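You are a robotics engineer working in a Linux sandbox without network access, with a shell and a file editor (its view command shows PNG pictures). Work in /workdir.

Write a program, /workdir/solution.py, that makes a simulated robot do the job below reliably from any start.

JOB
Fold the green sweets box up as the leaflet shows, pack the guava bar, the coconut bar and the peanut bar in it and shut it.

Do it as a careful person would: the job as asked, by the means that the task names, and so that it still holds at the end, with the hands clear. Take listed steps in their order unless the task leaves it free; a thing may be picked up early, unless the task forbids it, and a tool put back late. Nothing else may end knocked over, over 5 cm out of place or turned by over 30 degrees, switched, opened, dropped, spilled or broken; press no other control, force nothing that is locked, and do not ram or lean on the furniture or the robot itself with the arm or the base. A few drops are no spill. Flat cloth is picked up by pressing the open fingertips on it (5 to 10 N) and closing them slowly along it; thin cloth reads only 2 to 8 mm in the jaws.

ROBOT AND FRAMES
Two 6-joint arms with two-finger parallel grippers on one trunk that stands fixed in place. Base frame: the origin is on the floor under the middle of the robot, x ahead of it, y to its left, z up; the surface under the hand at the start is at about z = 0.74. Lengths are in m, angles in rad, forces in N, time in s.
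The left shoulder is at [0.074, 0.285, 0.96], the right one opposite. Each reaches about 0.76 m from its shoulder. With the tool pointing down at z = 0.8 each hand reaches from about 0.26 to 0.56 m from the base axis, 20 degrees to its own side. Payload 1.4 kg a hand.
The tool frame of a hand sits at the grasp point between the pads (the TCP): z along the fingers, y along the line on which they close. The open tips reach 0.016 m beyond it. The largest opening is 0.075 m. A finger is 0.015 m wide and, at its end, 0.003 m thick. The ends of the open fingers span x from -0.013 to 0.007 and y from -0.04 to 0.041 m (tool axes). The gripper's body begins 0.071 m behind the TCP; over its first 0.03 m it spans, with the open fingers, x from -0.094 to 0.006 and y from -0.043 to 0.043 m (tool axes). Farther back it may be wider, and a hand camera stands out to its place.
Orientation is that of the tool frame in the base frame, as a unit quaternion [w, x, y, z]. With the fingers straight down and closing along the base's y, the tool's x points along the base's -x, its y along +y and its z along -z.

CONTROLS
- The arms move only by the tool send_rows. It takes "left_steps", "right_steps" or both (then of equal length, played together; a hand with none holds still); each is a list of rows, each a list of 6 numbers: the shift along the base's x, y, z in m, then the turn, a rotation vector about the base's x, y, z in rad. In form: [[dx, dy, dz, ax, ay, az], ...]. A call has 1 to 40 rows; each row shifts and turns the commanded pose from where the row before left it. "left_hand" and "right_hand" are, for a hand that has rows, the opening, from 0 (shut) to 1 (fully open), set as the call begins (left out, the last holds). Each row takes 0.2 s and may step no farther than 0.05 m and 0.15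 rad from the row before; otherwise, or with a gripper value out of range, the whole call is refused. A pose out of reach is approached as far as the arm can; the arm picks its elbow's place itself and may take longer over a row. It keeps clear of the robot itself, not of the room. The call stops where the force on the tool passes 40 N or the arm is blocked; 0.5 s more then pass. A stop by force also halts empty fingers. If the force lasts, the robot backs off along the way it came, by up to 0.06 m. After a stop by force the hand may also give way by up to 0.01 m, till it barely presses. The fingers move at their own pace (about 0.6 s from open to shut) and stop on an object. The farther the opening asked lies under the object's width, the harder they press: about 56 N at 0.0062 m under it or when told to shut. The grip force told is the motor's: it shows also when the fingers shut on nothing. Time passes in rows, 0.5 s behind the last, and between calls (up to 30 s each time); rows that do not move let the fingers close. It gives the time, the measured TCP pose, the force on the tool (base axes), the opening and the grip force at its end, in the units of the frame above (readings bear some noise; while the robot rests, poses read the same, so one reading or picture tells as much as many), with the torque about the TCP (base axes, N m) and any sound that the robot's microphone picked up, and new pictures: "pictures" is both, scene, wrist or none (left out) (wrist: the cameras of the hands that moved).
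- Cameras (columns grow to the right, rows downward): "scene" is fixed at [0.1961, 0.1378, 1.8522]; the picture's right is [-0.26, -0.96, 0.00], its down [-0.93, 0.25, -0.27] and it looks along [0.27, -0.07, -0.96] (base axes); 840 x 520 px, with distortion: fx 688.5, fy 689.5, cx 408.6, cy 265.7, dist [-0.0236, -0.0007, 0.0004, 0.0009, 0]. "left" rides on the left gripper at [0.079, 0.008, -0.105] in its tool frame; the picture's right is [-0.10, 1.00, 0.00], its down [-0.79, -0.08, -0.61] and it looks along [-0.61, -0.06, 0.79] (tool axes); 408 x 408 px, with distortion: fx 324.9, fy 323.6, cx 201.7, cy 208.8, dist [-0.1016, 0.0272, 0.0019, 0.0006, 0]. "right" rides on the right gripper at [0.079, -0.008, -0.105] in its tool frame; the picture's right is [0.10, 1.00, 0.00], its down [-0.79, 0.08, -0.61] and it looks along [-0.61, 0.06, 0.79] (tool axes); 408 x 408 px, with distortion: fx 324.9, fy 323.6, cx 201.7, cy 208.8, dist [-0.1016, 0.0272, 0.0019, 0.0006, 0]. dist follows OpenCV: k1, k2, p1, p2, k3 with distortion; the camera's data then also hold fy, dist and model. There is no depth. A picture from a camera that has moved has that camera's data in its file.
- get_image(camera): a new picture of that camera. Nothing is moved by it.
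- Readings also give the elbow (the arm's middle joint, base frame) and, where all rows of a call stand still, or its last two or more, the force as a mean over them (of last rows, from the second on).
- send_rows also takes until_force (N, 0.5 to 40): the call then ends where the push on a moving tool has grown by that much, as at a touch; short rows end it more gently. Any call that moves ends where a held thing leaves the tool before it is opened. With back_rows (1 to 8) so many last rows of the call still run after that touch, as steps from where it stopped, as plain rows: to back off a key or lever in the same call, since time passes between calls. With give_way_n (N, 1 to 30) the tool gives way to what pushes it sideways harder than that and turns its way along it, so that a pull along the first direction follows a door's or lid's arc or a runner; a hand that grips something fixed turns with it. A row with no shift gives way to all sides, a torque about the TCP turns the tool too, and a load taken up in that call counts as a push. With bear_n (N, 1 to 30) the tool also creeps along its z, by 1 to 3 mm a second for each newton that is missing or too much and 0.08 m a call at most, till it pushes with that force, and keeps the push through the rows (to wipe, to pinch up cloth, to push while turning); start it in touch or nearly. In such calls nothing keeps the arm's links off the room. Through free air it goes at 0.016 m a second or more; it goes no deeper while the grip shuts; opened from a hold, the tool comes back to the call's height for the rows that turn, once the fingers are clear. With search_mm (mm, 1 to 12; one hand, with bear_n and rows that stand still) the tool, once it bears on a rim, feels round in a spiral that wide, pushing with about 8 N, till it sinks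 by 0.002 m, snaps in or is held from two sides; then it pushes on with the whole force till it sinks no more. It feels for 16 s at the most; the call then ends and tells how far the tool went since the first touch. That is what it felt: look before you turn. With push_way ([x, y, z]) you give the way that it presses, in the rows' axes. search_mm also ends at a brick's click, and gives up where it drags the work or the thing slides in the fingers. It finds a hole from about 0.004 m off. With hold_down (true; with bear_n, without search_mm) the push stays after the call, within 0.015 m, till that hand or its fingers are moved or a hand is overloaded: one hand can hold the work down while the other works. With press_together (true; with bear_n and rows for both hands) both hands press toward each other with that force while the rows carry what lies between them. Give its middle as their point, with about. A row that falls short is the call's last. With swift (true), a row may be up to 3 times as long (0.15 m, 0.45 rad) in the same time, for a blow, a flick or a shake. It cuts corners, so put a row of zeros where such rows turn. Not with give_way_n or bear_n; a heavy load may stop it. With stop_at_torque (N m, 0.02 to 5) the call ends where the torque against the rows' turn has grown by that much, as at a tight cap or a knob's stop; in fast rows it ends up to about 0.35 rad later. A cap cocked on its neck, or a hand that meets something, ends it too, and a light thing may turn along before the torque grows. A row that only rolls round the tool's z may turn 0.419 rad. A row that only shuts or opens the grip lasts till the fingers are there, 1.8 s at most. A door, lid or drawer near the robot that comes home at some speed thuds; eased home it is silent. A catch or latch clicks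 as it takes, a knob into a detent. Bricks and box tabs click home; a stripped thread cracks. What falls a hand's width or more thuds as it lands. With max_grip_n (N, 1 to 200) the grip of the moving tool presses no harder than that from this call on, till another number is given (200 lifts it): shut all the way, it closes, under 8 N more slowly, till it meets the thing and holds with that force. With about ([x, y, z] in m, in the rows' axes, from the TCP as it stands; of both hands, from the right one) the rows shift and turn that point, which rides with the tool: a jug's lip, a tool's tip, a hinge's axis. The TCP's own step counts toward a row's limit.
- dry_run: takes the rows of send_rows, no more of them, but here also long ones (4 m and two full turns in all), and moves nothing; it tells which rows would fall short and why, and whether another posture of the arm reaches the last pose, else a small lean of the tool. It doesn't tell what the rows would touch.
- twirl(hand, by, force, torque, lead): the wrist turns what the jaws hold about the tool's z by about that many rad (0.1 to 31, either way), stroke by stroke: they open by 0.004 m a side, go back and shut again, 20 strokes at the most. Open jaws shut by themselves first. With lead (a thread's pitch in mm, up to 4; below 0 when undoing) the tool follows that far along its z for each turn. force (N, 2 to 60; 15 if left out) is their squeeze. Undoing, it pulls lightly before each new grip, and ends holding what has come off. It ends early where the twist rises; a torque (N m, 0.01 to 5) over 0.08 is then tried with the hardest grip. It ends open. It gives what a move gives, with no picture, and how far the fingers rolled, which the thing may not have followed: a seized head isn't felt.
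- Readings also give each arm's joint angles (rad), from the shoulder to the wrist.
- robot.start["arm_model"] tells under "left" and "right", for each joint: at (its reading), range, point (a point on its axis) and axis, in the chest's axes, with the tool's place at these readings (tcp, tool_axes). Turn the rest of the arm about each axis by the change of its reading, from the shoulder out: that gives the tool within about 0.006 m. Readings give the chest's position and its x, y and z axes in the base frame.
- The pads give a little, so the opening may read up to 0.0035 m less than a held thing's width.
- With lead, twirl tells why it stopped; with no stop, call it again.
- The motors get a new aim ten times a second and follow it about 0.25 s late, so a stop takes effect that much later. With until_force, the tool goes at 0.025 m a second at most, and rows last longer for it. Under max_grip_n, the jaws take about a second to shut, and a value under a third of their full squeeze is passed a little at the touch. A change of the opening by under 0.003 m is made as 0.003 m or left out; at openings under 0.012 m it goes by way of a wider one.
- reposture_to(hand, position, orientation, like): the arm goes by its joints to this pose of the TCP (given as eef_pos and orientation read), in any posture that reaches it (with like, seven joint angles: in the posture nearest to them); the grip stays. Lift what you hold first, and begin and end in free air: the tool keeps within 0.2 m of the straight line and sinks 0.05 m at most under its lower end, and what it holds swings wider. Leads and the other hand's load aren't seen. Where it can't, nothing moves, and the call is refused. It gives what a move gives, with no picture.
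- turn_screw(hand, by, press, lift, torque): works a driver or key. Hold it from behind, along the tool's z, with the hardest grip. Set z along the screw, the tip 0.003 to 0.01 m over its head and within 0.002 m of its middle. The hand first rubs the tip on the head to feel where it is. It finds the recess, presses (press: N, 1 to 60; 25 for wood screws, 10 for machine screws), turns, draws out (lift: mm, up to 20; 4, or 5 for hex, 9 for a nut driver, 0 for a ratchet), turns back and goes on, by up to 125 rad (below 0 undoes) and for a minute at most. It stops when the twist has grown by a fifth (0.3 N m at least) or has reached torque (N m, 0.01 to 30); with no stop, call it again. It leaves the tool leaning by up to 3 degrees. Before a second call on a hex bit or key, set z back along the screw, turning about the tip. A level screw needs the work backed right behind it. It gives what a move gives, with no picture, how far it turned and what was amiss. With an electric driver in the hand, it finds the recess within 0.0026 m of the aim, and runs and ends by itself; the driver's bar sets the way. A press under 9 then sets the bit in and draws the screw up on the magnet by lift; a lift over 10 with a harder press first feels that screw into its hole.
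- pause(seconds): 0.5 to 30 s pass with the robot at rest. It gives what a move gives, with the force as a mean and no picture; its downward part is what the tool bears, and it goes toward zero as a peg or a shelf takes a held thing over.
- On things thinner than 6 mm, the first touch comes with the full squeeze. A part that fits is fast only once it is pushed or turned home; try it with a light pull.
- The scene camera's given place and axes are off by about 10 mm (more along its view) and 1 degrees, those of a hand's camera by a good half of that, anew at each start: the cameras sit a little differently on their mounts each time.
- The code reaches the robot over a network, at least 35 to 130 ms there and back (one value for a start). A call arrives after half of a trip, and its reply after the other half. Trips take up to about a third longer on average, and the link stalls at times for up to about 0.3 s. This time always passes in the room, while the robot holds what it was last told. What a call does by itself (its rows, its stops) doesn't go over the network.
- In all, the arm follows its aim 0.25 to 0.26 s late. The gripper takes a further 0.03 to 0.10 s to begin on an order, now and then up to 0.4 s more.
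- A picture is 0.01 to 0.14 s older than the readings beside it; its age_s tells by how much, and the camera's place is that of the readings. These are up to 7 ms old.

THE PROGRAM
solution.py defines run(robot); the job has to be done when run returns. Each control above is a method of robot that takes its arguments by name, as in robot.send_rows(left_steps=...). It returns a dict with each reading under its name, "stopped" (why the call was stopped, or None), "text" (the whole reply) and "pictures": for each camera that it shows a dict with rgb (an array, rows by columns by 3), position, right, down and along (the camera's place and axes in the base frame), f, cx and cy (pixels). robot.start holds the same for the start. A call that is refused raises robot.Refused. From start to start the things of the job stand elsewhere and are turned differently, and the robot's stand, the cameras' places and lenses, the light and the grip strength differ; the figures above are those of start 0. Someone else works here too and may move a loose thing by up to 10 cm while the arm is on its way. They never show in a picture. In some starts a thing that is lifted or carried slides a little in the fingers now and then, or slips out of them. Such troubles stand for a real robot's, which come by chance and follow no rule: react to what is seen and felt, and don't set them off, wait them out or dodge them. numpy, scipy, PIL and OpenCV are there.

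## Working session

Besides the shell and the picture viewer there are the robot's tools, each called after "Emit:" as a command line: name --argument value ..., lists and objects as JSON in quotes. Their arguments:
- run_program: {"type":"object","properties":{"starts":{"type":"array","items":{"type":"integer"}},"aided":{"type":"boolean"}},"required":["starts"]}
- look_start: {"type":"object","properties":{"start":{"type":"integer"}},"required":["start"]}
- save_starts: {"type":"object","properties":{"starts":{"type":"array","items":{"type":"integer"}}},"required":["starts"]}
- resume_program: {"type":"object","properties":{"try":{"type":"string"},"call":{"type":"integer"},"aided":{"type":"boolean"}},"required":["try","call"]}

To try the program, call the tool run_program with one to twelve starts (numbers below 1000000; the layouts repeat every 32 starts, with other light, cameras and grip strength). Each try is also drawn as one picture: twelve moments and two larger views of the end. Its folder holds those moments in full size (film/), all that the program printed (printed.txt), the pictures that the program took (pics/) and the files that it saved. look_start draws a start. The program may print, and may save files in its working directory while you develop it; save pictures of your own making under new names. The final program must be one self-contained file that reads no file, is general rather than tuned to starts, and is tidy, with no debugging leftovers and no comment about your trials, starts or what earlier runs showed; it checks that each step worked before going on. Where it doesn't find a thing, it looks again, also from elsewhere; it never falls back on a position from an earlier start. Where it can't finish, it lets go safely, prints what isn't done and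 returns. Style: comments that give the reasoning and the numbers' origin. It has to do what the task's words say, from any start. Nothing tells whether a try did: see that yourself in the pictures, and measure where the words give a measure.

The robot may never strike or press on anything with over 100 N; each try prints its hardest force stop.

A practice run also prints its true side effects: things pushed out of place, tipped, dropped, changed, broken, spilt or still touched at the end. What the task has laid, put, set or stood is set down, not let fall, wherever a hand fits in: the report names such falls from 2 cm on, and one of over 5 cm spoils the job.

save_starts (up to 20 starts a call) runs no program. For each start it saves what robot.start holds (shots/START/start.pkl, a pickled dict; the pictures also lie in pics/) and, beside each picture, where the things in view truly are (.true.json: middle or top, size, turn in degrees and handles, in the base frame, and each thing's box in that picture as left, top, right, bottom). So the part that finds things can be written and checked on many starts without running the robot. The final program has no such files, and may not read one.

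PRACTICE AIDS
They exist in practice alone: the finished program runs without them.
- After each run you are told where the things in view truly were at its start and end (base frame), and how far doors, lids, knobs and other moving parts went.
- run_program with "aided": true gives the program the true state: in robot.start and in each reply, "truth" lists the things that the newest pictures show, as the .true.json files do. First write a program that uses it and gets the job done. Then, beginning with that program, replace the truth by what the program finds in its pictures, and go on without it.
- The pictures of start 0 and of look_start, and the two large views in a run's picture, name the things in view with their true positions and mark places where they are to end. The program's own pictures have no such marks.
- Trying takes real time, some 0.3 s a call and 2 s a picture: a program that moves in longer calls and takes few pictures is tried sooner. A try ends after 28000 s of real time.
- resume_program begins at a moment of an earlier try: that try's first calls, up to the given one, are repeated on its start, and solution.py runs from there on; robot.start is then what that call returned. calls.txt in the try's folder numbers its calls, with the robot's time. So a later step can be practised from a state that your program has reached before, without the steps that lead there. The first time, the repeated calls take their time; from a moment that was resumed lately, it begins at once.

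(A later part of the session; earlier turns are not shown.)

```bash
cd /workdir; cat src/70_fold.py
```

```text
# ---------------------------------------------------------------- folding
#
# A crease springs back to about 0.64 of its greatest bend less 10 degrees, and friction holds it within
# 19 degrees of that. So a panel stays upright once it has been bent to about 150 degrees.

def pry(job, arm, crease, x, edge, pitch):
    """Lift the free edge of a flat panel far enough for a fingertip to get under it later.

    One open finger stands on the next panel and holds it down. The other one, on the table, closes on
    the card's cut edge, and takes it along as the hand rocks over on the first.
    """
    job.working = {crease: 17}
    worker, out = Hand(job, arm), vec(0, np.sign(edge), 0)
    heel, upright = vec(x, edge, CARD) - out * 70, hand(180, pitch)

    def rocked(angle, up=-1, force=25, share=0.75):
        """`share` of the force rests on the standing finger."""
        tilt = turn(cross(out, UP) * np.radians(angle))
        half = tilt @ out * 37.5
        return pose(heel + half + UP * up, tilt @ upright, -force * UP, cross(half * (2 * share - 1), force * UP))

    flat, top = -2.3, 38            # at first the outer finger is lower by the card's thickness
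    worker.approach(rocked(flat, 80, 0), rocked(flat, 30, 0), opening=75)
    worker.go(rocked(flat, 6, 0), step=8)
    worker.settle()
    # A sliding fingertip chatters, which adds 10 N; and the squeeze must stay within the standing finger's friction.
    worker.go(rocked(flat, force=0), rocked(flat, force=19), step=6)
    worker.go(opening=58, max_grip_n=9, wait=7)
    if arm.width < 61:
        raise Trouble("the finger missed the card's edge")
    worker.go(rocked(flat, share=0.9), ramp=7)
    worker.go(rocked(flat, share=1), *(rocked(angle, share=1.1) for angle in np.linspace(5, top, 4)), step=5,
              opening=58, max_grip_n=13)
    worker.go(rocked(top, force=12, share=1), opening=75, max_grip_n=200, wait=1)
    worker.go(rocked(top, 0, 0), rocked(0.7 * top, 15, 0), rocked(0, 60, 0), step=15, ramp=7)


def raise_walls(job):
    """Bend the front wall far inward and keep it there, which holds the blank while the back wall follows."""
    now, job.working = job.box.angles, {"front": 88, "back": 82, "lid": 0, "tuck": 18} | {("front ear", s): -25 for s in SIDES}
    left, right = Hand(job, job.left), Hand(job, job.right)

    def at(x, y, z, lean):
        return pose((x, y, z), hand(180, 0, lean))

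    def against(panel, x, y, angles, lean, force=0, off=2):
        place, inward = on_panel(panel, x, y, angles, off)
        return pose((*place[:2], max(place[2], 3)), hand(180, 0, lean), inward * force)

    def on_front(angle, out=42, lean=-45, force=3):
        return against("front", 30, -56.6 - out, {"front": angle}, lean, force)

    def on_back(angle, out, lean, force, lid=0):
        return against("lid" if lid else "back", 0, 56.6 + out, {"back": angle, "lid": lid}, lean, force)

    right.hold_down(0, 35, hand(180, 0, 35), 20)
    left.approach(at(30, -135, 90, -45), at(30, -135, 50, -45), opening=0)
    left.go(at(30, -130, 10, -48), step=15)
    left.settle()
    left.go(at(30, -124, 4, -48), at(30, -107, 4, -48), step=6)
    left.go(on_front(24, 52, -48, 2), *(on_front(angle, 45) for angle in (38, 50, 70, 90)), *map(on_front, (110, 130, 150, 165)),
            on_front(175, 35, -52, 10), step=10)
    if job.left.pose()[0][2] < 11:
        raise Trouble("the front wall did not come along")
    job.box = job.box.bent({"front": 148})
    right.lift_off(40)

    # The fingertip gets under the tuck flap, carries it up with lid and back wall, and slides down to that wall.
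    beyond = against("tuck", 0, 298, now, 52, off=16)
    right.approach(at(0, 200, beyond[0][2] + 65, 40), shifted(beyond, z=32))
    right.go(beyond, step=15)
    right.go(against("tuck", 0, 290, now, 52, off=18), against("tuck", 0, 272, now, 52, off=12), step=4)
    rising = ((3, 3, 9), (10, 8, 6), (20, 12, 3), (30, 14, 2), (45, 15, 2), (60, 15, 2), (75, 15, 2))
    right.go(*(against("tuck", 0, 272, {"back": back, "lid": lid, "tuck": 22}, 52, 1, off)
               for back, lid, off in rising if back > now["back"]), step=15)
    right.go(on_back(80, 160, 52, 1.4, lid=13), on_back(85, 100, 52, 2.2, lid=10), on_back(90, 50, 50, 4.4), step=15)
    right.go(on_back(105, 50, 45, 4.4), on_back(120, 50, 40, 4.4), on_back(133, 50, 30, 6), step=10)
    left.go(on_front(175, 35, -47, 10), step=8)             # leaning less, it leaves the lid more room
    right.go(on_back(140, 52, 25, 10), on_back(150, 52, 20, 15), step=8, wait=25)
    right.go(on_back(140, 52, 25, 5), on_back(125, 52, 35, 1), on_back(100, 52, 45, 0), on_back(70, 52, 58, 0), step=12)
    right.go(at(0, 180, 90, 50), at(0, 260, 150, 20))
    left.go(on_front(145, force=4), *(on_front(angle, force=0) for angle in (120, 95, 70)), at(30, -110, 80, -40), step=12)


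# For an ear's angle: how to turn the hand (body, leans) so that it keeps clear of the walls, the lid and its wing.
EAR_HANDS = {"front ear": np.array([(0, 12, 10, -17), (45, 25, 15, -8), (90, 32, 15, 0), (120, 35, 12, 0),
                                    (165, 35, 10, 0)]),
             "back ear": np.array([(-35, 70, 38, -10), (0, 65, 38, -6), (30, 50, 36, -6), (60, 35, 33, -12),
                                   (90, 22, 25, -20), (120, 18, 10, -22), (165, 18, 0, -25)])}


def ears_to_fold(job, side):
    return [ear for ear in EAR_HANDS if job.box.angles[ear, side] < 68]


def fold_ears(job, side):
    """Swing the ears of one side inward with a fingertip, while the other hand holds the other side down."""
    worker, holder = hands_at(job, side)
    job.working = {(ear, side): 90 for ear in EAR_HANDS} | {wall: job.box.angles[wall] - 8 for wall in ("front", "back")}

    def on_ear(ear, angle, off=5, force=0, out=40):
        y = 56.6 + 24 if ear == "back ear" else -56.6 - 18     # a higher push would tip the wall before the ear
        place, inward = on_panel((ear, RIGHT), 79.8 + out, y, job.box.angles | {(ear, RIGHT): angle}, off)
        angles, *turns = EAR_HANDS[ear].T
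        return pose((*place[:2], max(place[2], 16)), hand(*(np.interp(angle, angles, column) for column in turns)), inward * force)

    holder.hold_down(125, -8, hand(150, 30, -12))
    for ear in ears_to_fold(job, side):
        first = min(-25, job.box.angles[ear, side] - 5)
        outside = on_ear(ear, first, 12, out=75)
        worker.approach(shifted(outside, x=35, y=-12, z=50), outside, step=25, opening=0)
        worker.go(on_ear(ear, first, 12), step=25)
        worker.go(*(on_ear(ear, angle, force=1.5 + angle / 100) for angle in (-15, 0, 20, 45, 70, 90, 110, 130, 145, 155)),
                  step=10, wait=15)
        clear = on_ear(ear, 45, 10, out=70)
        worker.go(on_ear(ear, 140, force=1), on_ear(ear, 115), on_ear(ear, 90, 8), on_ear(ear, 60, 10), clear, step=15)
        worker.go(shifted(clear, x=50, z=55))
    holder.lift_off(60)


def on_inner(outer, top, inner, leans, opening=0, out=None, force=1.2):
    """The inner finger on a side's inner wall, `out` from its crease, or with its flank under the wall's edge."""
    slant = np.radians(max(0, 106 - leans[0] - outer - top - inner))
    angles = {("outer", RIGHT): outer, ("top", RIGHT): top, ("inner", RIGHT): inner}
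    place, inward = on_panel(("inner", RIGHT), 152.9 + (out or 61.7 - 25 * np.cos(slant)), -8, angles,
                             2 + 25 * np.sin(slant))
    axes = hand(90, *leans)
    return pose(place + axes[:, 1] * np.sign(axes[0, 1]) * opening / 2, axes,
                inward * force * (1 if inward[0] < 0 else UP))


def raise_side(job, side):
    """Bend a flat side up so that it stays off the table. One hand tips the box to let a fingertip under it."""
    worker, holder = hands_at(job, side)
    job.working = {("outer", side): 35, ("top", side): 4, ("inner", side): 3} | ({} if job.locked else {"front": 88})
    holder.pinch_front(28)
    held, low = pose(*holder.arm.pose(holder.arm.goal)), hand(90, 48, -10)
    worker.go(pose((255, -22, 110), low), pose((255, -22, 60), low), pose((240, -22, 20), low), opening=0)
    worker.settle()
    job.move(holder.arm, shifted(held, z=30), step=10)
    worker.go(pose((232, -22, 7), low), pose((198, -22, 6), low), step=7)
    job.move(holder.arm, held, shifted(held, force=-12 * UP), step=8, wait=1)
    worker.go(on_inner(12, 4, 4, (48, -10)), on_inner(25, 8, 8, (48, -12)), step=8)
    rising = [on_inner(40, 10, 8, (48, -15)), on_inner(56, 10, 8, (42, -20)), on_inner(76, 10, 8, (35, -20))]
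    worker.go(*rising, step=14, wait=3)
    worker.go(*(shifted(key) for key in rising[1::-1]), pose((215, -8, 50), low), pose((255, -22, 110), low), step=20)
    holder.let_go()


def pinch_back_ear(holder):
    """Take the back ear, swung 18 degrees outward to pass the front ear, and set the back wall upright by it."""
    def on_ear(back):
        place = on_panel(("back ear", RIGHT), 79.8 + 38, 56.6 + 29, {"back": back, ("back ear", RIGHT): 72}, -CARD / 2)[0]
        return pose(place, rot_x(back - 90) @ rot_z(18) @ hand(90, 0, -43))

    holder.pinch(on_ear(holder.job.box.angles["back"]), 45)
    holder.go(on_ear(90), step=5)
    holder.job.box = holder.job.box.bent({"back": 90, ("back ear", holder.side): 72})


def roll_over(worker):
    """Bend a raised side upright, over the ears and down inside, till it hangs between the open fingers."""
    outer, top, inner = (worker.job.box.angles[name, worker.side] for name in ("outer", "top", "inner"))

    def on_outer(angle, lean, off=2):
        place, axes = on_panel(("outer", RIGHT), 83.2 + 45, -8, {("outer", RIGHT): angle}, off)[0], hand(90, lean, -25)
        return pose(place - axes[:, 1] * np.sign(axes[0, 1]) * 29, axes)

    if top + inner < 60:
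        low = hand(90, 48, -10)
        worker.approach(pose((255, -8, 110), low), pose((225, -8, 40), low), opening=0)
        worker.go(on_inner(12, 4, 4, (48, -10)), on_inner(25, 8, 8, (48, -12)), on_inner(40, 10, 8, (48, -15)),
                  on_inner(56, 10, 8, (42, -20)), step=14)
        # The fingers open: the outer one backs the outer wall while the inner one bends the rest over and down.
        worker.go(on_inner(60, 10, 8, (42, -20), 58), opening=58, step=12)
        worker.go(on_inner(78, 10, 8, (35, -25), 58), on_inner(90, 12, 8, (28, -30), 58, force=2),
                  on_inner(90, 38, 10, (18, -33), 58, force=3.5), step=12)
    else:
        # A side that has been rolled before is curled already, and only has to be set upright.
        first = max(25, outer - 25)
        worker.approach(shifted(on_outer(first, 45, 12), x=40, z=80), shifted(on_outer(first, 45, 12), x=20), opening=58)
        worker.go(on_outer(first, 45), on_outer(75, 40), on_outer(90, 25), step=10)
    worker.go(on_inner(90, 62, 14, (8, -30), 58, 38, 3.5), on_inner(90, 66, 36, (4, -28), 58, 41, 3), step=9)
    worker.go(on_inner(90, 70, 55, (2, -28), 50, 45, 3), opening=50, step=8)
    worker.go(on_inner(90, 78, 64, (0, -28), 42, 50, 2), opening=42, step=8)


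def fold_side(job, side):
    """Roll a raised side over the ears, squeeze it double, and draw its two tabs into the floor's slots."""
    worker, holder = hands_at(job, side)
    job.working = {("outer", side): 55, ("top", side): 55, ("inner", side): 65}     # as it springs open if not fast
    if job.locked:
        holder.pinch_front(28)
    else:
        job.working |= {"back": 90, "front": 90, ("back ear", -side): 72}
        pinch_back_ear(holder)
    holder.press(12)
    roll_over(worker)

    def astride(x, z, force=0):
        return pose((x, -3, z), hand(90, 0, -28), -force * UP)

    worker.go(astride(72, 10), opening=36, step=6)
    for height, grip in ((12, 8), (28, 12), (28, 6), (28, 15)):
        worker.go(astride(79, height), opening=0, max_grip_n=200, wait=4)
        if not 2 * CARD < worker.arm.width < 5 * CARD:
            raise Trouble("the side wall did not fold double")
        holder.press(0)
        # With a light grip the fingers slide down the wall, and friction takes its inner half along.
        worker.go(opening=0, max_grip_n=grip, wait=2)
        for force in (10, 15, 20, 25):
            if job.clicks < 2 and worker.arm.pose()[0][2] > 8:
                worker.go(astride(79, height, force), ramp=5, wait=1)
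        worker.go(astride(79, height), ramp=8)
        if job.clicks >= 2:
            break
        worker.go(astride(79, 28), opening=15, max_grip_n=200, step=8)
    if not job.clicks:
        raise Trouble("the side wall's tabs did not click")
    job.lock(side)
    worker.go(opening=35, max_grip_n=200, wait=2)
    worker.go(shifted(astride(80, 90), y=-39), step=15)
    holder.let_go(24)


def fold_wing(job, side):
    """Swing a wing of the standing lid inward, and squeeze it against the lid to set its crease."""
    worker, holder = hands_at(job, side)
    job.working = {("wing", side): 88, "lid": 0}

    def on_wing(angle, out, lid, body, force=0, off=3):
        """The front finger on the wing; the other stays behind the lid, and backs it."""
        place, inward = on_panel(("wing", RIGHT), 72.1 + out, 171.4, {"back": 90, "lid": lid, ("wing", RIGHT): angle}, off)
        return pose(place + rot_z(body) @ vec(0, 29, 0), rot_z(body) @ hand(0, 50), inward * force)

    def astride(opening, inward=40):
        return pose(on_panel("lid", 72.1 - inward, 171.4, {"back": 90, "lid": -2}, 2)[0] - (0, opening / 2, 0), hand(0, 50))

    holder.pinch_front(10)
    holder.press(12)
    outside = on_wing(0, 70, -4, 15, off=18)
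    worker.approach(pose((175, 0, 130), outside[1]), pose((165, outside[0][1] - 10, 110), outside[1]), opening=58, step=25)
    worker.go(on_wing(0, 44, -4, 15, off=14), step=25)
    worker.settle()
    worker.go(on_wing(0, 44, -2, 15), on_wing(20, 44, 10, 15, 1.5), on_wing(45, 40, 11, 10, 2), on_wing(70, 37, 6, 3, 2.5),
              on_wing(90, 35, 0, 0, 2.5), on_wing(110, 35, -3, 0, 2.5), on_wing(125, 36, -4, 0, 2.5), step=10)
    for opening, wait in ((30, 1), (13, 4), (28, 1)):
        worker.go(astride(opening), opening=opening, step=10, wait=wait)
    worker.go(astride(28, 10), astride(28, -20), step=8)
    worker.go(pose((170, 50, 130), outside[1]), pose((175, 0, 130), outside[1]))
    holder.let_go()


def bend_tuck(job):
    """Take the tuck flap by its end and turn it about its crease. A mere push would bend the lid instead."""
    worker, now = Hand(job, job.right), job.box.angles
    job.working = {"lid": 0, "tuck": 50}

    def on_tuck(lid, tuck, most, force=0):
        place = on_panel("tuck", 0, 229.1 + 32, {"back": 90, "lid": lid, "tuck": tuck}, -CARD / 2)[0]
        return pose(place, rot_x(min(lid + tuck, most)) @ hand(180, 30), -force * UP)

    # Fingers that come in level would bring the wrist too near the robot's body.
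    worker.pinch(on_tuck(now["lid"], now["tuck"], 65), 55)
    keys = np.linspace((now["lid"], now["tuck"]), (0, 98), 6)[1:]
    worker.go(*(on_tuck(lid, tuck, 92, 2.5) for lid, tuck in keys), step=8, wait=5)
    worker.go(on_tuck(0, 60, 92), step=8)
    worker.let_go(45)


def shut_lid(job):
    """Hold the tuck flap far bent between the fingers while the lid swings over, and press the lid home."""
    (worker, backstop), now = hands_at(job, RIGHT), job.box.angles
    job.working = {"lid": 90, "tuck": 88}

    def fingers(place, finger, opening, pitch, force):
        """The front (-1) or the rear (1) fingertip at this place, with the fingers pitched backward."""
        return pose(place - rot_x(pitch) @ vec(0, finger * opening / 2, 0), rot_x(pitch) @ hand(180, 22), force)

    def on_tuck(lid, tuck, opening, out=34, force=3, off=1):
        place = on_panel("tuck", 0, 229.1 + out, {"back": 90, "lid": lid, "tuck": tuck}, off)[0]
        return fingers(place, -1, opening, np.interp(lid, (0, 10, 32, 42, 67), (10, 3, 3, 11, 33)), -force * UP)

    def on_lid(lid, opening, pitch, force=2):
        place, inward = on_panel("lid", 0, 193, {"back": 90, "lid": lid}, 1)
        return fingers(place, 1, opening, pitch, inward * force)

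    # The light box would slide away from the push on the flap, so the other hand stands behind it.
    behind, aside = pose((10, 68, 16), hand(90, 58)), pose((160, 70, 110), hand(90, 40, -10))
    job.travel(backstop.arm, backstop.placed(aside), opening=0)
    backstop.approach(shifted(behind, 100, 10, 25))
    backstop.go(shifted(behind, y=9), behind, step=12)
    backstop.settle()

    if now["lid"] < 72:
        over = shifted(on_tuck(now["lid"], now["tuck"], 60, 40, off=10), z=20)
        job.travel(worker.arm, worker.placed(shifted(over, x=100, z=25)), opening=60)
        worker.approach(over, step=25)
        # While the lid is upright it bears the push like a strut; once it leans, it would give way before the flap.
        worker.go(on_tuck(now["lid"], now["tuck"], 60, 40, 0), on_tuck(3, 75, 60, 38), step=8)
        worker.insist(on_tuck(5, 90, 60, 38), on_tuck(8, 108, 60, 36), step=8)
        worker.insist(on_tuck(20, 115, 44), opening=44, step=8)
        worker.insist(on_tuck(32, 115, 39), opening=39, step=8)
        # The fingers may open only when the flap's edge is down behind the front wall.
        worker.insist(*(on_tuck(lid, 115, 39) for lid in (42, 52, 60, 67)), step=7)
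        worker.go(on_lid(69, 50, 20, 4), opening=50, step=6, ramp=8)
    else:
        job.travel(worker.arm, worker.placed(on_lid(55, 60, 8, 0)), opening=60)
    worker.go(on_lid(78, 60, 8), on_lid(90, 60, 0), on_lid(90, 60, 0, 8), opening=60, step=6)
    worker.go(*(on_lid(lid, 60, 0, 0) for lid in (90, 84, 70)), step=4)
    worker.go(pose((40, -60, 140), hand(180, 22)))
    backstop.go(shifted(behind, y=9), shifted(behind, 100, 10, 25), aside, step=20)
```

```bash
cd /workdir; cat src/50_job.py src/40_move.py
```

```text
# ---------------------------------------------------------------- keeping track of things

class Job(Rig):
    """What the robot knows of the things on the table, and the looking that keeps it up to date."""

    def __init__(self, robot):
        super().__init__(robot)
        self.box, self.table = Box(0, 0, 0), None
        self.crosswise = self.lengthwise = None     # the spots at which the box is worked on
        self.bars = {}              # those on the table
        self.packed = {}            # those in the box, as points in its frame
        self.surveys = 0
        self.locked = set()         # creases that the finished side walls hold fast
        self.working = {}           # the creases that the present step bends, and their expected angles
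        self.tips, self.sightings = {}, []

    # ---- where the hands may go

    def heights(self, without=None):
        """A map of how high things stand, a little widened."""
        heights = np.where(self.table.room > 8, 0, UNKNOWN)
        for thing in (self.box, *(bar for name, bar in self.bars.items() if name != without)):
            points = thing.points()
            np.maximum.at(heights, cell_of(points), np.where(points[:, 2] > 2 * CARD, points[:, 2] + 3, 0))
        return ndimage.maximum_filter(heights, 3)

    def allows(self, arm, goal, heights, opening=75, give=3):
        """Whether the hand reaches this pose and is clear of everything there."""
        camera = goal[0] + goal[1] @ arm.bracket[0]
        if camera[0] < np.interp(camera[2], (100, 125, 250), (205, 170, 100)):
            return False            # the robot keeps a low camera that far ahead of its body
        return too_low(goal, heights, opening) <= 0 and arm.solve(goal[:2], give=give) is not None

    def travel(self, arm, goal, **options):
        """Go to a pose by way of a height that clears the bars and the box."""
        place, axes = arm.pose(arm.goal)
        heights = ndimage.maximum_filter(self.heights(), 7)
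        heights[heights == UNKNOWN] = 0
        way = np.linspace(place, goal[0], 12) * (1, 1, 0)
        needed = max(too_low(pose(point, turned), heights) for point in way for turned in (axes, goal[1]))
        height = np.clip(needed + 25, 60, 265)
        over = pose((*goal[0][:2], max(goal[0][2], height)), goal[1])
        return self.move(arm, self.risen(arm, height), over, goal, **options)

    def risen(self, arm, height):
        place, axes = arm.pose(arm.goal)
        return pose((*place[:2], max(place[2], height)), axes)

    def rest(self, arm):
        """Take a hand out of the other's way."""
        goal = pose((300, 420 * arm.side, 230), DOWN)
        if length(arm.pose(arm.goal)[0] - goal[0]) > 20:
            self.travel(arm, goal)

    def withdraw(self):
        """Set down or let go what the hands hold, draw the hands back along their fingers, and take them aside."""
        def lower(arm):
            place, axes = arm.pose(arm.goal)
            if holds_bar(arm):
                self.move(arm, pose((*place[:2], 8), axes), step=8)

        def release(arm):
            arm.carries = None
            self.move(arm, pose(*arm.pose(arm.goal)), opening=arm.width + 14, max_grip_n=200, wait=2)

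        def draw_back(arm):
            place, axes = arm.pose(arm.goal)
            if place[2] < 170:
                self.move(arm, pose(place + 60 * unit(UP * 0.3 - axes[:, 2]), axes), step=12)

        # A stop leaves the command up to 10 mm off, hence the settling.
        for arm in sorted(self.arms, key=lambda arm: -arm.pose()[0][2]):
            for stage in (lower, release, draw_back, draw_back, self.rest, self.settle):
                with suppress(Trouble):         # the next stage starts from wherever the hand has got to
                    stage(arm)

    # ---- looking

    def survey(self):
        """Views of the whole table, from higher up than the box's lid can stand, and from other places each time."""
        views, aside = [], (0, 30, -30)[self.surveys % 3]
        self.surveys += 1
        self.move_both(*([self.risen(arm, 200)] for arm in self.arms))
        for x, y, lean in ((250, 130, 8), (250, 380, 8), (380, 380, -10), (380, 130, -10)):
            stations = [[pose((x, y * arm.side + aside, 255), hand(0, lean))] for arm in self.arms]
            views += self.move_both(*stations, opening=75, look=True)
        return views

    def doubts(self):
        """By how many degrees each crease may have moved unasked: friction holds it only within a band."""
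        return {name: 5 if abs(angle) > 6 else 2 for name, angle in self.box.angles.items() if name not in self.locked}

    def look(self, expected):
        """Take the hands to either side of the box, and see where it is and how the expected creases stand."""
        guesses = self.box.bent(expected), self.box
        x, y, yaw = self.box.spot
        tall = [point[1] for guess in guesses for point in guess.faces() if point[2] > 100]
        stations = []
        for arm in self.arms:
            out = max([170] + [(end - y) * arm.side + 100 for end in tall])
            axes = hand(-0.5 * arm.side * heading(vec(90, out)), -15, 15 * arm.side)
            stations.append([self.risen(arm, 100), pose((np.clip(x - 90, 280, 340), y + arm.side * out, 190), axes)])
        views = self.move_both(*stations, opening=75, look=True)
        fit = self.see(views, guesses, expected)
        if not fit.holds():
            fit = self.see(views, [search_box(views, box, yaw + np.arange(-60, 61, 4)) for box in guesses], expected)
        if not fit.holds():
            views = self.survey()
            fit = self.see(views, [search_box(views, box, range(0, 360, 4)) for box in guesses], expected)
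        if not fit.holds(0.5):
            raise Trouble("the box is not to be seen")
        self.box = fit.box.bent({})

    def see(self, views, guesses, unsure):
        """The best fit of the box to the views. Creases that are unsure, or seem amiss, are tried at other angles."""
        doubts = self.doubts() | dict.fromkeys(unsure, 8)
        best, tried = max((fit_box(views, guess, doubts) for guess in guesses), key=lambda fit: fit.score), set()
        while crease := next((name for name in doubts if name not in tried and name in (*unsure, *best.amiss)), None):
            tried.add(crease)
            branches = [{name: guess.angles[name] for name in doubts if hangs_on(name, crease)} for guess in guesses]
            step = 10 if len(branches[0]) > 1 else 20       # a panel that carries others sweeps farther
            for angles in branches + [{crease: angle} for angle in range(-20, 125, step)]:
                if max(abs(angle - best.box.angles[name]) for name, angle in angles.items()) > step / 2:
                    trial = fit_box(views, best.box.bent(angles), doubts | {crease: 8}, reaches=(9, 6, 4, 3, 3))
                    best = trial if trial.score > best.score + 3 else best
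        return best

    def confirm(self, views, loose=4):
        """Before or during a step: the box must still be where it was, within about `loose` mm."""
        fit = fit_box(views, self.box, self.doubts(), loose, reaches=(4 * loose, 2 * loose, 7, 5, 4, 3, 3))
        if fit.holds(0.5, 40):
            self.box = Box(*fit.box.spot, self.box.angles)
        elif fit.missing > 60 and not fit.holds(0.3, 0):
            raise Trouble("the box is not where it was")

    def lock(self, side):
        """With a side's tabs home, all that it encloses stands square."""
        self.locked |= {"front", "back"} | {(name, side) for name in ("outer", "top", "inner", "front ear", "back ear")}
        self.box, self.working, self.clicks = self.box.bent(dict.fromkeys(self.locked, 90)), {}, 0

    # ---- trying things

    def tried(self, what, step):
        """Run a step, and get the hands clear if it goes wrong. Returns whether it ran to its end."""
        try:
            step(self)
            return True
        except Trouble as trouble:
            print(f"Trouble on the way to {what}: {trouble}.")
            self.withdraw()
            return False

    def attempt(self, what, step):
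        """Run a step and see what has come of it. The step notes in `working` how its creases are to stand."""
        self.working = {}
        self.tried(what, step)
        self.retry("see the box", lambda job: job.look(job.working))
        self.working = {}

    def ensure(self, what, done, step, before=None, after=None, tries=4):
        """Attempt a step till it is seen to be done."""
        for _ in range(tries):
            if before and not done():
                before(self)
            if not done():
                self.attempt(what, step)
                if after:
                    self.retry(what, after)
        if not done():
            raise Trouble(f"it did not work to {what}")

    def retry(self, what, step):
        if not any(self.tried(what, step) for _ in range(3)):
            raise Trouble(f"it did not work to {what}")

    # ---- calibrating

    # Hand turns like those of the work to come: the body's heading inward, the lean forward and outward.
    LOOKS = ((0, 0, 10), (-55, -10, 15), (60, -10, 28), (0, -30, 0), (0, -10, 45), (90, 0, 45), (-90, 0, 48),
             (-25, -15, 30), (90, -25, 22), (-70, -22, 0), (30, 5, 0))

    def calibrate(self, views, looks):
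        """Look at the flat blank with each hand turned in these ways, and fit the arms' errors to all seen so far."""
        views, heights = list(views), ndimage.maximum_filter(self.heights(), 9)
        for arm in self.arms:
            self.rest(self.other(arm))
            shift, camera = arm.mount()
            middle = self.box.place + self.box.axes @ vec(0, 45, 0) + vec(0, 40 * arm.side, 0)
            for body, forward, outward in looks:
                axes = hand(-body * arm.side, forward, outward * arm.side)
                place = middle - axes @ (shift + 300 * camera @ unit(vec(0, -0.3, 1)))
                place[2] = max(place[2], 90)
                home = unit(vec(400, 200 * arm.side, place[2]) - place)
                goals = (pose(place + home * distance, axes) for distance in range(0, 201, 40))
                goal = next((goal for goal in goals if self.allows(arm, goal, heights, give=8)), None)
                if goal:
                    views += self.move(arm, goal, opening=75, wait=1, look=True)
        self.rest(self.right)
        sightings = [sighting for view in views if (sighting := Sighting(view, self.box)).good]
        sets = self.sightings + [(self.box.spot, sightings)]
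        spots, agree = calibrate(self.arms, sets, self.tips)
        if len(sightings) < len(views) / 2 or agree[-1] < 0.75:
            raise Trouble("the views of the blank do not agree")
        self.box, self.sightings = Box(*spots[-1]), sets

    def get_bearings(self):
        """Find the blank, the table's free room and the bars, and calibrate the arms roughly."""
        views = self.survey()
        for arm in self.arms:
            own = [view for view in views if view.arm is arm]
            arm.table_colour, self.tips[arm] = table_colour(own), find_fingertips(own)
        self.box = search_box(views, Box(0, 0, 0), range(0, 360, 4))
        self.table = Table(views, self.box)
        self.calibrate(views, self.LOOKS[:3])
        self.table = Table(views, self.box)
        self.find_bars(views)

    def find_bars(self, views=None):
        """Find the bars that are not yet packed, in the box or on the table. Returns the views."""
        views = views or self.survey()
        local = (CELLS - self.box.place) @ self.box.axes
        inside = (np.abs(local[..., :2]) < (65, 45)).all(2) & bool(self.locked)
        in_reach = np.minimum(*(length(CELLS - arm.points[0] * (1, 1, 0)) for arm in self.arms)) < 700
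        for name in BARS:
            if name not in self.packed:
                bar, contrast = search_bar(views, name, inside)
                if contrast > 1:    # a bar stands out by 1.7 or more, anything else in the box by 0.5 at most
                    self.packed[name] = (bar.points() - self.box.place) @ self.box.axes
                    self.bars.pop(name, None)
                else:
                    self.bars[name] = search_bar(views, name, in_reach & (self.table.support > 15))[0]
        return views


class Hand:
    """One arm at work on the box. Its poses are given in the box's frame, and mirrored for the left side."""

    def __init__(self, job, arm, side=RIGHT):
        self.job, self.arm, self.side = job, arm, side

    def placed(self, local, box=None):
        (place, axes, push), box = local, box or self.job.box
        mirror = box.axes * (self.side, 1, 1)
        return pose(box.place + mirror @ place, mirror @ axes * (1, self.side, 1),
                    mirror @ push[:3], mirror @ push[3:] * self.side)

    def go(self, *poses, **options):
        return self.job.move(self.arm, *map(self.placed, poses), **options)

    def approach(self, *poses, **options):
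        """Go to where a touch begins, and see from there that nobody has moved the box meanwhile."""
        self.job.confirm(self.go(*poses, look=True, **options))
        self.go(poses[-1])
        self.settle()

    def settle(self):
        self.job.settle(self.arm)

    def insist(self, *poses, **options):
        """Go through poses against card that gives way, and push harder till the hand is within 3 mm of the last."""
        self.go(*poses, **options)
        for _ in range(4):
            place, axes = self.arm.pose(self.arm.goal)
            miss = place - self.arm.pose()[0]
            if length(miss) < 3:
                break
            # These are 0.7 of the arm's stiffness, in N a mm.
            self.job.move(self.arm, pose(place, axes, self.arm.push[:3] + np.clip(miss, -10, 10) * (0.12, 0.12, 0.35)))

    def hold_down(self, x, y, axes, force=18):
        """Press the shut fingertips on a flat panel."""
        self.approach(pose((x, y, 90), axes), pose((x, y, 28), axes), opening=0)
        self.go(pose((x, y, 1), axes), pose((x, y, 1), axes, -force * UP), step=6)

    def lift_off(self, up=50):
        place, axes = self.arm.pose(self.arm.goal)
        self.job.move(self.arm, pose(place, axes), pose(place + UP * up, axes), step=10, ramp=6)

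    def pinch(self, local, opening):
        """Come in along the fingers, with them on either side of an upright panel, and shut them on it."""
        place, axes, _ = local
        self.job.travel(self.arm, self.placed(pose(place - axes[:, 2] * 130, axes)), opening=opening)
        self.approach(pose(place - axes[:, 2] * 70, axes))
        self.go(local, step=15)
        self.settle()
        self.go(local, opening=0, wait=3)
        if not 0.5 < self.arm.width < 3 * CARD:
            raise Trouble("the fingers missed the card")

    def pinch_front(self, x, lean=45):
        """Take the front wall by its upper third, and set it upright."""
        axes = hand(180, lean)
        y = on_panel("front", x, -56.6 - 42, self.job.box.angles, -CARD / 2)[0][1]
        self.pinch(pose((x, y, 42), axes), 45)
        self.go(pose((x, -57, 42), axes), step=6)

    def press(self, force):
        """Stay where the hand is, and push down with this force."""
        self.job.move(self.arm, pose(*self.arm.pose(self.arm.goal), -force * UP), ramp=6)

    def let_go(self, opening=30):
        place, axes = self.arm.pose(self.arm.goal)
        self.press(0)
        self.job.move(self.arm, opening=opening, wait=2)
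        self.job.move(self.arm, pose(place - axes[:, 2] * 70, axes), step=15)
        self.job.move(self.arm, pose(place - axes[:, 2] * 130, axes))


def hands_at(job, side):
    """With the lid away from the robot: the hand on this side of the box, and the other."""
    own, other = (job.right, job.left)[::side]
    return Hand(job, own, side), Hand(job, other, -side)


# ---------------------------------------------------------------- moving

def pose(place, axes, force=(0, 0, 0), torque=(0, 0, 0)):
    """Where the fingertips are to be, the tool's axes, and what they are to exert there (N and N mm)."""
    return vec(*place), axes, vec(*force, *torque)


def shifted(start, x=0, y=0, z=0, force=(0, 0, 0)):
    return pose(start[0] + (x, y, z), start[1], force)


class Rig:
    """Both arms: turns the poses that the hands are really to take into rows, and keeps the readings."""

    FAST = 35                       # mm a row through free air

    def __init__(self, robot):
        self.robot = robot
        self.left, self.right = self.arms = [Arm(name, robot.start) for name in ("left", "right")]
        self.clicks = 0

    def other(self, arm):
        return self.left if arm is self.right else self.right

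    def path(self, arm, poses, step=FAST, ramp=4):
        """Joint readings and pushes along straight lines through the poses, by `step` mm and `ramp` N a row."""
        goals = [(arm.goal, arm.push)]
        place, axes = arm.pose(arm.goal)
        here = np.r_[place, hand_angles(axes)]
        for place, axes, wanted in poses:
            there, push = np.r_[place, hand_angles(axes)], goals[-1][1]
            # A row may turn 8.6 degrees; slow moves turn more slowly in proportion.
            count = int(max(length((there - here)[:3]) / step, length((there - here)[3:]) / min(6.3, step * 0.7),
                            length((wanted - push)[:3]) / ramp)) + 1
            for share in np.arange(1, count + 1) / count:
                between = here + (there - here) * share
                q = arm.solve((between[:3], hand(*between[3:])), goals[-1][0])
                if q is None:
                    raise Trouble(f"the {arm.name} hand cannot reach {place.round()}")
                goals.append((q, push + (wanted - push) * share))
            here = there
        return goals[1:] or goals

    def play(self, goals, openings=(), wait=0, look=False, **options):
        """Run the arms' lists of goals together; with `look`, return their cameras' views at the end.

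        An arm that is pressing on something takes part, so that it keeps its command.
        """
        goals = {arm: [(arm.goal, arm.push)] for arm in self.arms if arm.push.any()} | goals
        total, done = max(map(len, goals.values())) + wait + look, 0
        while done < total:
            rows, ends = {arm: [] for arm in goals}, []
            while done < total and len(ends) < 36:
                steps = {arm: arm.advance(*path[min(done, len(path) - 1)]) for arm, path in goals.items()}
                parts = int(max(max(length(step[:3]) / 0.048, length(step[3:]) / 0.145) for step in steps.values())) + 1
                for arm, step in steps.items():
                    rows[arm] += [(step / parts).tolist()] * parts
                done += 1
                ends += [done] * parts
            call = {arm.name + "_steps": steps for arm, steps in rows.items()}
            call |= {arm.name + "_hand": float(np.clip(width / 75, 0, 1)) for arm, width in dict(openings).items()}
            if look and done == total:
                call["pictures"] = "wrist"
            try:
                reply = self.robot.send_rows(**call, **options)
            except self.robot.Refused as refusal:
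                for arm in goals:
                    arm.forget_command()
                raise Trouble(f"a move was refused: {refusal}")
            for arm in self.arms:
                arm.read(reply)
            self.clicks += (reply.get("heard") or "").count("click")
            if reply["stopped"] or "short by" in reply["text"]:
                # The robot has dropped the rest of the call and holds the arms where they are.
                for arm in goals:
                    arm.forget_command()
                if "left the tool" not in (reply["stopped"] or "") or any(arm.carries for arm in goals):
                    raise Trouble("a hand was stopped on its way")
                # Card that springs out from between the fingers ends a call too; that does no harm.
                done = ends[min(int(re.search(r"\d+", reply["stopped"])[0]), len(ends)) - 1] - 1
        return [View(arm, reply["pictures"][arm.name]) for arm in goals] if look else None

    def move(self, arm, *poses, step=FAST, ramp=4, opening=None, **options):
        return self.play({arm: self.path(arm, poses, step, ramp)}, () if opening is None else {arm: opening}, **options)

    def move_both(self, lefts, rights, step=FAST, ramp=4, opening=None, **options):
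        goals = {arm: self.path(arm, poses, step, ramp) for arm, poses in zip(self.arms, (lefts, rights))}
        return self.play(goals, () if opening is None else dict.fromkeys(self.arms, opening), **options)

    def settle(self, arm):
        """In free air: take out what the hand is off its goal, down to the 2 mm by which the joints stick."""
        for _ in range(4):
            miss, distance = arm.goal - arm.q, length(arm.pose()[0] - arm.pose(arm.goal)[0])
            if distance < 2 and np.abs(miss).max() < 0.02:
                break
            if distance > 20:
                raise Trouble(f"something is in the {arm.name} hand's way")
            arm.bias = arm.bias + 0.6 * miss
            arm.lead = np.clip(arm.lead + 0.6 * miss, -arm.FRICTION, arm.FRICTION)
            self.move(arm)
```

```bash
cd /workdir; cat src/20_arm.py src/90_run.py src/75_pack.py src/62_arrange.py
```

```text
# ---------------------------------------------------------------- the arms

def picture_camera(picture):
    """The place and axes that the robot tells for a picture's camera."""
    axes = np.array([picture["right"], picture["down"], picture["along"]]).T
    return vec(*picture["position"]) * 1000 - TABLE * UP, Rotation.from_matrix(axes).as_matrix()


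class Arm:
    """One arm's kinematics, with the errors between its motors' readings and its real pose.

    A pose is (middle between the fingertips, tool axes). Calibration fills in `errors`.
    """

    JOINTS = [0, 1, 3, 4, 5, 6]     # the third of the seven readings is no joint on this robot
    FRICTION = vec(4, 14, 10, 6, 9, 8) / 1000       # rad by which a joint trails its command in free air
    STIFFNESS = vec(80, 80, 80, 10, 10, 10) * 1000  # N mm per rad, from pressing on the table
    SAG = vec(0, 2, 1, 12, 6, 0) / 1000             # rad per N m by which the links give beyond the motors
    SPARE = 0.07                                    # rad kept from each joint's end, to lead and press with
    TIP = 16                                        # from the TCP to the fingertips

    def __init__(self, name, start):
        model, chest = start["arm_model"][name], vec(*start["chest position"])
        self.name = name
        self.side = 1 if name == "left" else -1     # the sign of its shoulder's y
        self.zero = np.array(model["at"])[self.JOINTS]
        self.limits = np.array(model["range"])[self.JOINTS].T + [[self.SPARE], [-self.SPARE]]
        self.points = (np.array(model["point"])[self.JOINTS] + chest) * 1000 - TABLE * UP
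        self.axes = unit(np.array(model["axis"])[self.JOINTS])
        self.skew = cross(np.eye(3), self.axes[:, None])
        self.tool = Rotation.from_matrix(np.array(model["tool_axes"]).T).as_matrix()
        self.tip = (np.array(model["tcp"]) + chest) * 1000 - TABLE * UP + self.tool[:, 2] * self.TIP
        self.errors = np.zeros((3, 6))              # the camera's shift and turn; the joints' offsets; their sag
        self.table_colour = None                    # as this arm's camera sees it
        self.carries = None                         # the bar in its fingers
        self.read(start)
        self.forget_command()
        place, tool = self.chain(self.q)[:2]
        camera = picture_camera(start["pictures"][name])
        self.bracket = tool.T @ (camera[0] - place), tool.T @ camera[1]

    def read(self, reply):
        self.q = np.array(reply[self.name + "_joint angles"])[self.JOINTS]
        self.width = reply[self.name + "_gripper_width"] * 1000
        self.grip = reply[self.name + "_grip_force"]

    def forget_command(self):
        self.command = self.q.copy()                # what the motors were last told
        self.goal = self.q.copy()                   # where they were meant to get by that
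        self.lead = np.zeros(6)                     # the share of the command that beats friction
        self.bias = np.zeros(6)                     # the share that takes out a miss that was measured
        self.push = np.zeros(6)                     # the force and torque that the fingertips are to exert

    def chain(self, q):
        """Fingertips, tool axes, and each joint's point and axis of an ideal arm; q may be a stack."""
        angle = (q - self.zero)[..., None, None]
        steps = np.eye(3) + np.sin(angle) * self.skew + (1 - np.cos(angle)) * (self.skew @ self.skew)
        rotation, shift, points, axes = np.broadcast_to(np.eye(3), (*q.shape[:-1], 3, 3)), 0, [], []
        for j in range(6):
            points.append(rotation @ self.points[j] + shift)
            axes.append(rotation @ self.axes[j])
            rotation = rotation @ steps[..., j, :, :]
            shift = points[j] - rotation @ self.points[j]
        return rotation @ self.tip + shift, rotation @ self.tool, np.stack(points, -2), np.stack(axes, -2)

    def weight(self, q):
        """Torque (N m) of the arm's own weight at each joint, from rough link masses (kg)."""
        place, tool, points, axes = self.chain(q)
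        masses = vec(0, 1.2, 1.0, 0.4, 0.35, 0.6)[:, None]
        middles = points.copy()
        middles[..., 1:3, :] = (points[..., 1:3, :] + points[..., 2:4, :]) / 2
        middles[..., 3:5, :] = points[..., 4:6, :]
        middles[..., 5, :] = place + tool @ vec(-44, 0, -116)
        beyond = np.triu(np.ones((6, 6)))
        lever = beyond @ (masses * middles) - beyond @ masses * points
        return (cross(lever, -9.81 * UP) * axes).sum(-1) / 1000

    def real(self, q):
        return self.chain(q + self.errors[1] + (self.SAG + self.errors[2]) * self.weight(q))

    def pose(self, q=None):
        return self.real(self.q if q is None else q)[:2]

    def mount(self):
        """The camera's place and axes in the tool's frame, from the fingertips."""
        place, axes = self.bracket
        return place + axes @ self.errors[0, :3], axes @ turn(self.errors[0, 3:])

    def camera(self, q):
        (place, tool), (shift, axes) = self.pose(q), self.mount()
        return place + tool @ shift, tool @ axes

    def jacobian(self, q):
        place, tool, points, axes = self.real(q)
        return place, tool, np.vstack([cross(axes, place - points).T, axes.T])

    def solve(self, pose, q=None, give=15):
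        """The readings near q at which the hand really has this pose; None if there are none.

        Where a joint comes to its end, the fingertips still go to their place, and the hand may be
        turned by up to `give` degrees from what was asked.
        """
        if q is None:
            plane = heading(pose[0] - self.points[0])
            q = vec(np.radians(plane), 0.5, 1.4, 1.0, 1.57, np.radians(plane - hand_angles(pose[1])[0]))
        low, high = self.limits
        weights = vec(1, 1, 1, 25, 25, 25)
        q = np.clip(q, low, high)
        for _ in range(30):
            place, tool, jacobian = self.jacobian(q)
            miss = np.r_[pose[0] - place, turn_of(pose[1] @ tool.T)]
            free = np.ones(6, bool)
            for _ in range(3):
                part = jacobian * weights[:, None] * free
                step = np.linalg.solve(part.T @ part + np.eye(6), part.T @ (miss * weights))
                stuck = ((q <= low) & (step < 0)) | ((q >= high) & (step > 0))
                if not stuck.any():
                    break
                free &= ~stuck
            size = np.abs(step).max()
            q = np.clip(q + step * min(1, 0.4 / (size + 1e-9)), low, high)
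            if size < 0.002:
                return q if length(miss[:3]) < 3 and np.degrees(length(miss[3:])) < give + 0.3 else None
        return None

    def advance(self, q, push):
        """The row that takes the command on to these readings and this push."""
        before = self.chain(self.command)
        # Friction is met by leading each joint in the way that it is going.
        self.lead = np.clip(self.lead + 1.5 * (q - self.goal), -self.FRICTION, self.FRICTION)
        self.goal, self.push, self.command = q, push, q + self.lead + self.bias
        if push.any():
            self.command += self.jacobian(q)[2].T @ push / self.STIFFNESS
        after = self.chain(self.command)
        shift = after[0] - before[0] - (after[1] - before[1])[:, 2] * self.TIP
        return np.r_[shift / 1000, turn_of(after[1] @ before[1].T)]

    def margin(self, q):
        """How far the tightest joint is from where it may go (rad)."""
        return np.minimum(q - self.limits[0], self.limits[1] - q).min()


# ---------------------------------------------------------------- the job

def prepare(job):
    """Find everything, make room, lay the blank crosswise and calibrate the arms there."""
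    job.retry("find the blank", Job.get_bearings)
    choose_stations(job)
    job.ensure("lay the blank crosswise", lambda: is_at(job, job.crosswise), slide_blank, tries=9)
    job.retry("calibrate the arms", lambda job: job.calibrate(job.find_bars(), job.LOOKS))
    make_room(job, needed_room(job, job.box.spot[None]))


def stands(job, *creases, least, most=115):
    return all(least < job.box.angles[crease] < most for crease in creases)


def fold_walls(job):
    for _ in range(3):
        for arm, crease, x, edge, pitch in ((job.left, "front", -28, -119.4, 16), (job.right, "tuck", 0, 286.3, 0)):
            job.ensure(f"lift the {crease}'s edge", lambda: job.box.angles[crease] > 11,
                       lambda job: pry(job, arm, crease, x, edge, pitch))
        job.attempt("raise the walls", raise_walls)
        if stands(job, "front", "back", least=55):
            return
    raise Trouble("it did not work to raise the walls")


def set_straight(job):
    """Bring the box within reach of both hands, its lid pointing away. A lowered lid leaves nothing to take it by."""
    job.ensure("set the box straight", lambda: is_at(job, job.lengthwise, 24, 7) or job.box.angles["lid"] > 20, carry_box)


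def fold_sides(job):
    job.find_bars()
    make_room(job, needed_room(job))
    for side in SIDES:
        job.ensure("fold the ears in", lambda: not ears_to_fold(job, side), lambda job: fold_ears(job, side), set_straight)
    for side in SIDES:
        job.ensure("raise a side", lambda: job.box.angles["outer", side] > 18, lambda job: raise_side(job, side), set_straight)
        job.ensure("fold a side wall", lambda: ("outer", side) in job.locked, lambda job: fold_side(job, side), set_straight)


def pack_bars(job):
    for name in BARS:
        job.ensure(f"pack the {name} bar", lambda: name in job.packed, lambda job: pack(job, name),
                   before=set_straight, after=Job.find_bars, tries=6)


def shut_box(job):
    def step(job):
        lid, tuck = job.box.angles["lid"], job.box.angles["tuck"]
        (shut_lid if (lid > 72 and tuck > 70) or (lid < 30 and tuck > 40) else bend_tuck)(job)

    for side in SIDES:
        job.ensure("fold a wing in", lambda: stands(job, ("wing", side), least=78), lambda job: fold_wing(job, side), set_straight)
    job.ensure("shut the lid", lambda: stands(job, "lid", least=85, most=97) and stands(job, "tuck", least=70), step, set_straight, tries=8)


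def run(robot):
    job = Job(robot)
    steps = [("lay the blank ready", prepare), ("raise the front and back walls", fold_walls),
             ("fold the side walls", fold_sides), ("pack the bars", pack_bars), ("shut the box", shut_box)]
    for number, (_, step) in enumerate(steps):
        try:
            step(job)
        except Trouble as trouble:
            job.withdraw()
            print(f"Stopped: {trouble}. Not done: {'; '.join(what for what, _ in steps[number:])}.")
            return
    print("The box is folded, packed and shut.")
# ---------------------------------------------------------------- packing

def place_in_box(job):
    """Where the next bar goes (x, height): beside the others if a finger has room between them, else on top."""
    if not job.packed:
        return -27, CARD
    taken = np.vstack([*job.packed.values()])[:, 0]
    for side in SIDES:
        # Half a bar and a finger take 27 mm; from x = 32 on, the outer finger's flank would rub on the wall.
        nearest = (taken * side).max() + 27
        if nearest < 32:
            return side * min(nearest + 5, 32), CARD
    layers = 1 if np.ptp(taken) > 1.8 * BAR[1] else len(job.packed)
    return (taken.min() + taken.max()) / 2, CARD + layers * BAR[2]


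def pack(job, name):
    """Lay a bar in the box, lifting it no sooner and no higher than the walls ask."""
    if way_to_grip(job, name, (PACKING_LEAN,)) is None:
        park(job, name, needed_room(job))
    arm, lean, start = pick_up(job, name, (PACKING_LEAN,))
    x, height = place_in_box(job)

    def spot(x, y):
        return job.box.spot + job.box.axes @ vec(x, y, 90)

    beside, over = spot(-150 * arm.side, -15), 80           # the walls are 64 mm high
    carry(job, arm, lean, start, beside)
    job.move(arm, grip(beside, lean, over), step=20)
    check_grip(arm)
    job.move(arm, grip(spot(x, -15), lean, over), grip(spot(x, -6), lean, over - 6), step=20)
    job.settle(arm)
    put_down(job, arm, grip(spot(x, -3), lean, height), opening=50)


# ---------------------------------------------------------------- arranging the table

# The front and back walls are raised with the blank lying crosswise, the lid to the right, so that each
# wall faces one arm. For the rest the lid points away from the robot, and each side faces one arm.
CROSSWISE = vec(390, 20, -180)
LENGTHWISE = vec(408, -20, -90)


def choose_stations(job):
    """Shift both places of work toward the robot or its right, if things stand near them."""
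    outline = outline_of(Box(0, 0, 0))
    swept = np.vstack([laid(outline, CROSSWISE),
                       *laid(outline[outline[:, 1] < 175], between(CROSSWISE, LENGTHWISE, 8))])
    shifts = np.mgrid[-40:1:10, -60:1:20].reshape(2, -1).T
    tight = np.maximum(0, 35 - job.table.room[cell_of(swept + shifts[:, None])].min(1))
    shift = vec(*shifts[(tight + length(shifts) / 10).argmin()], 0)
    job.crosswise, job.lengthwise = CROSSWISE + shift, LENGTHWISE + shift * 0.7


def needed_room(job, spots=None):
    """A map of the distance from all that the blank and the low parts of the hands will pass over.

    spots: the way that the flat blank has still to go; None when the walls are up.
    """
    def lane(x, y, spot):
        return laid(np.mgrid[x[0]:x[1]:8, y[0]:y[1]:8].reshape(2, -1).T, spot)

    flat, points = Box(0, 0, 0).points(), [lane((-290, 291), (-70, 71), job.lengthwise),
                                           lane((-190, 191), (-130, 131), job.lengthwise)]
    if spots is not None:
        points += [*laid(flat, spots), lane((-100, 41), (-190, 401), job.crosswise), laid(flat, job.crosswise),
                   *laid(flat[flat[:, 1] < 120], between(job.crosswise, job.lengthwise, 12))]
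    return distance_to(np.vstack(points))


def make_room(job, needed):
    """Move aside the bars that lie in the way."""
    for name in sorted(job.bars, key=lambda name: -abs(job.bars[name].place[1])):
        for tries_left in range(5, -1, -1):
            if needed[cell_of(job.bars[name].points())].min() > 12:
                break
            if not tries_left:
                raise Trouble(f"the {name} bar is in the way")
            if not job.tried(f"move the {name} bar aside", lambda job: park(job, name, needed)):
                job.find_bars()


def is_at(job, spot, distance=15, degrees=5):
    return length((job.box.spot - spot)[:2]) < distance and abs(wrap(job.box.spot[2] - spot[2])) < degrees


def finger_tracks(job, spots):
    """The ways of two points of the blank, one for each hand, as it goes through these spots.

    They have to be about 240 mm apart: on the middle panels alone, the fingertips slip before the blank turns.
    """
    inland = ndimage.distance_transform_edt(PLAN >= 0)[tuple((FACES[0][:, 1::-1] * 2 + 600).astype(int).T)] > 30
    tracks, costs = laid(FACES[0][inland], spots), []
    for arm in job.arms:
        ideal = np.c_[np.clip(spots[:, 0] + 10, 380, 440), spots[:, 1] + 120 * arm.side]
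        too_far = np.maximum(length(tracks - arm.points[0, :2]).max(0) - 550, 0)
        too_near = np.maximum(325 - tracks[..., 0].min(0), 0)
        costs.append(0.3 * length(tracks - ideal[:, None]).max(0) + 3 * (too_far + too_near))
    gaps = tracks[::3, :, None] - tracks[::3, None]
    pairs = np.add.outer(*costs) + np.maximum(240 - length(gaps[0]), 0) + 3 * np.maximum(120 - gaps[..., 1].min(0), 0)
    return [tracks[:, point] for point in np.unravel_index(pairs.argmin(), pairs.shape)]


def slide_blank(job):
    """Slide the flat blank a stretch toward its crosswise place, with a fingertip of each hand on it."""
    spots = route(job.box, job.crosswise, job.table.room)
    make_room(job, needed_room(job, spots))
    # The soft arms let the blank lag by about 5 mm and 9 degrees. One stroke turns it by 55 at the most.
    spots = spots[:sum(np.ptp(spots[:count + 1, 2]) <= 55 for count in range(len(spots)))]
    lag = np.clip(spots[-1] - spots[max(0, len(spots) - 6)], (-5, -5, -9), (5, 5, 9))
    press, friction, stages = 7, 0.45, []
    for arm, track in zip(job.arms, finger_tracks(job, np.vstack([spots, spots[-1] + lag / 2, spots[-1] + lag]))):
        # The wrists lean apart, and toward their shoulders where the way is far.
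        home = arm.points[0, :2] - track
        toward = unit(home.mean(0)) * np.clip((length(home).max() - 430) / 5, 0, 28)
        axes = hand(-20 * arm.side, toward[0], (15 + 0.6 * abs(toward[1])) * arm.side)
        track = np.c_[track, np.full(len(track), CARD - 1)]
        pulls = unit(np.gradient(track, axis=0)) * friction * press - press * UP
        first, last = pose(track[0], axes), pose(track[-1], axes)
        stages.append(([shifted(first, z=70), shifted(first, z=30)], [first, shifted(first, force=-press * UP)],
                       [pose(point, axes, pull) for point, pull in zip(track, pulls)]
                       + [shifted(last, force=-press * UP), last, shifted(last, z=60)]))
    above, down, along = zip(*stages)
    job.confirm(job.move_both(*above, opening=0, look=True), loose=8)
    job.move_both(*down, step=6)
    job.move_both(*along, step=20, ramp=8)          # one row for each spot, so the hands keep in step
    job.box = Box(*spots[-1])


def carry_box(job):
    """Take the box by its front wall to its lengthwise place."""
    holder, spots = Hand(job, job.right), route(job.box, job.lengthwise, job.table.room)
    job.working = {"front": 88}
    job.rest(job.left)
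    holder.pinch_front(20, lean=20)
    held = pose((20, -57, 42), hand(180, 20))
    poses = [holder.placed(shifted(held, z=2), Box(*spot)) for spot in spots]
    job.move(job.right, *poses, shifted(poses[-1], z=-2), step=15)
    job.box = Box(*spots[-1], job.box.angles)
    holder.let_go()
```

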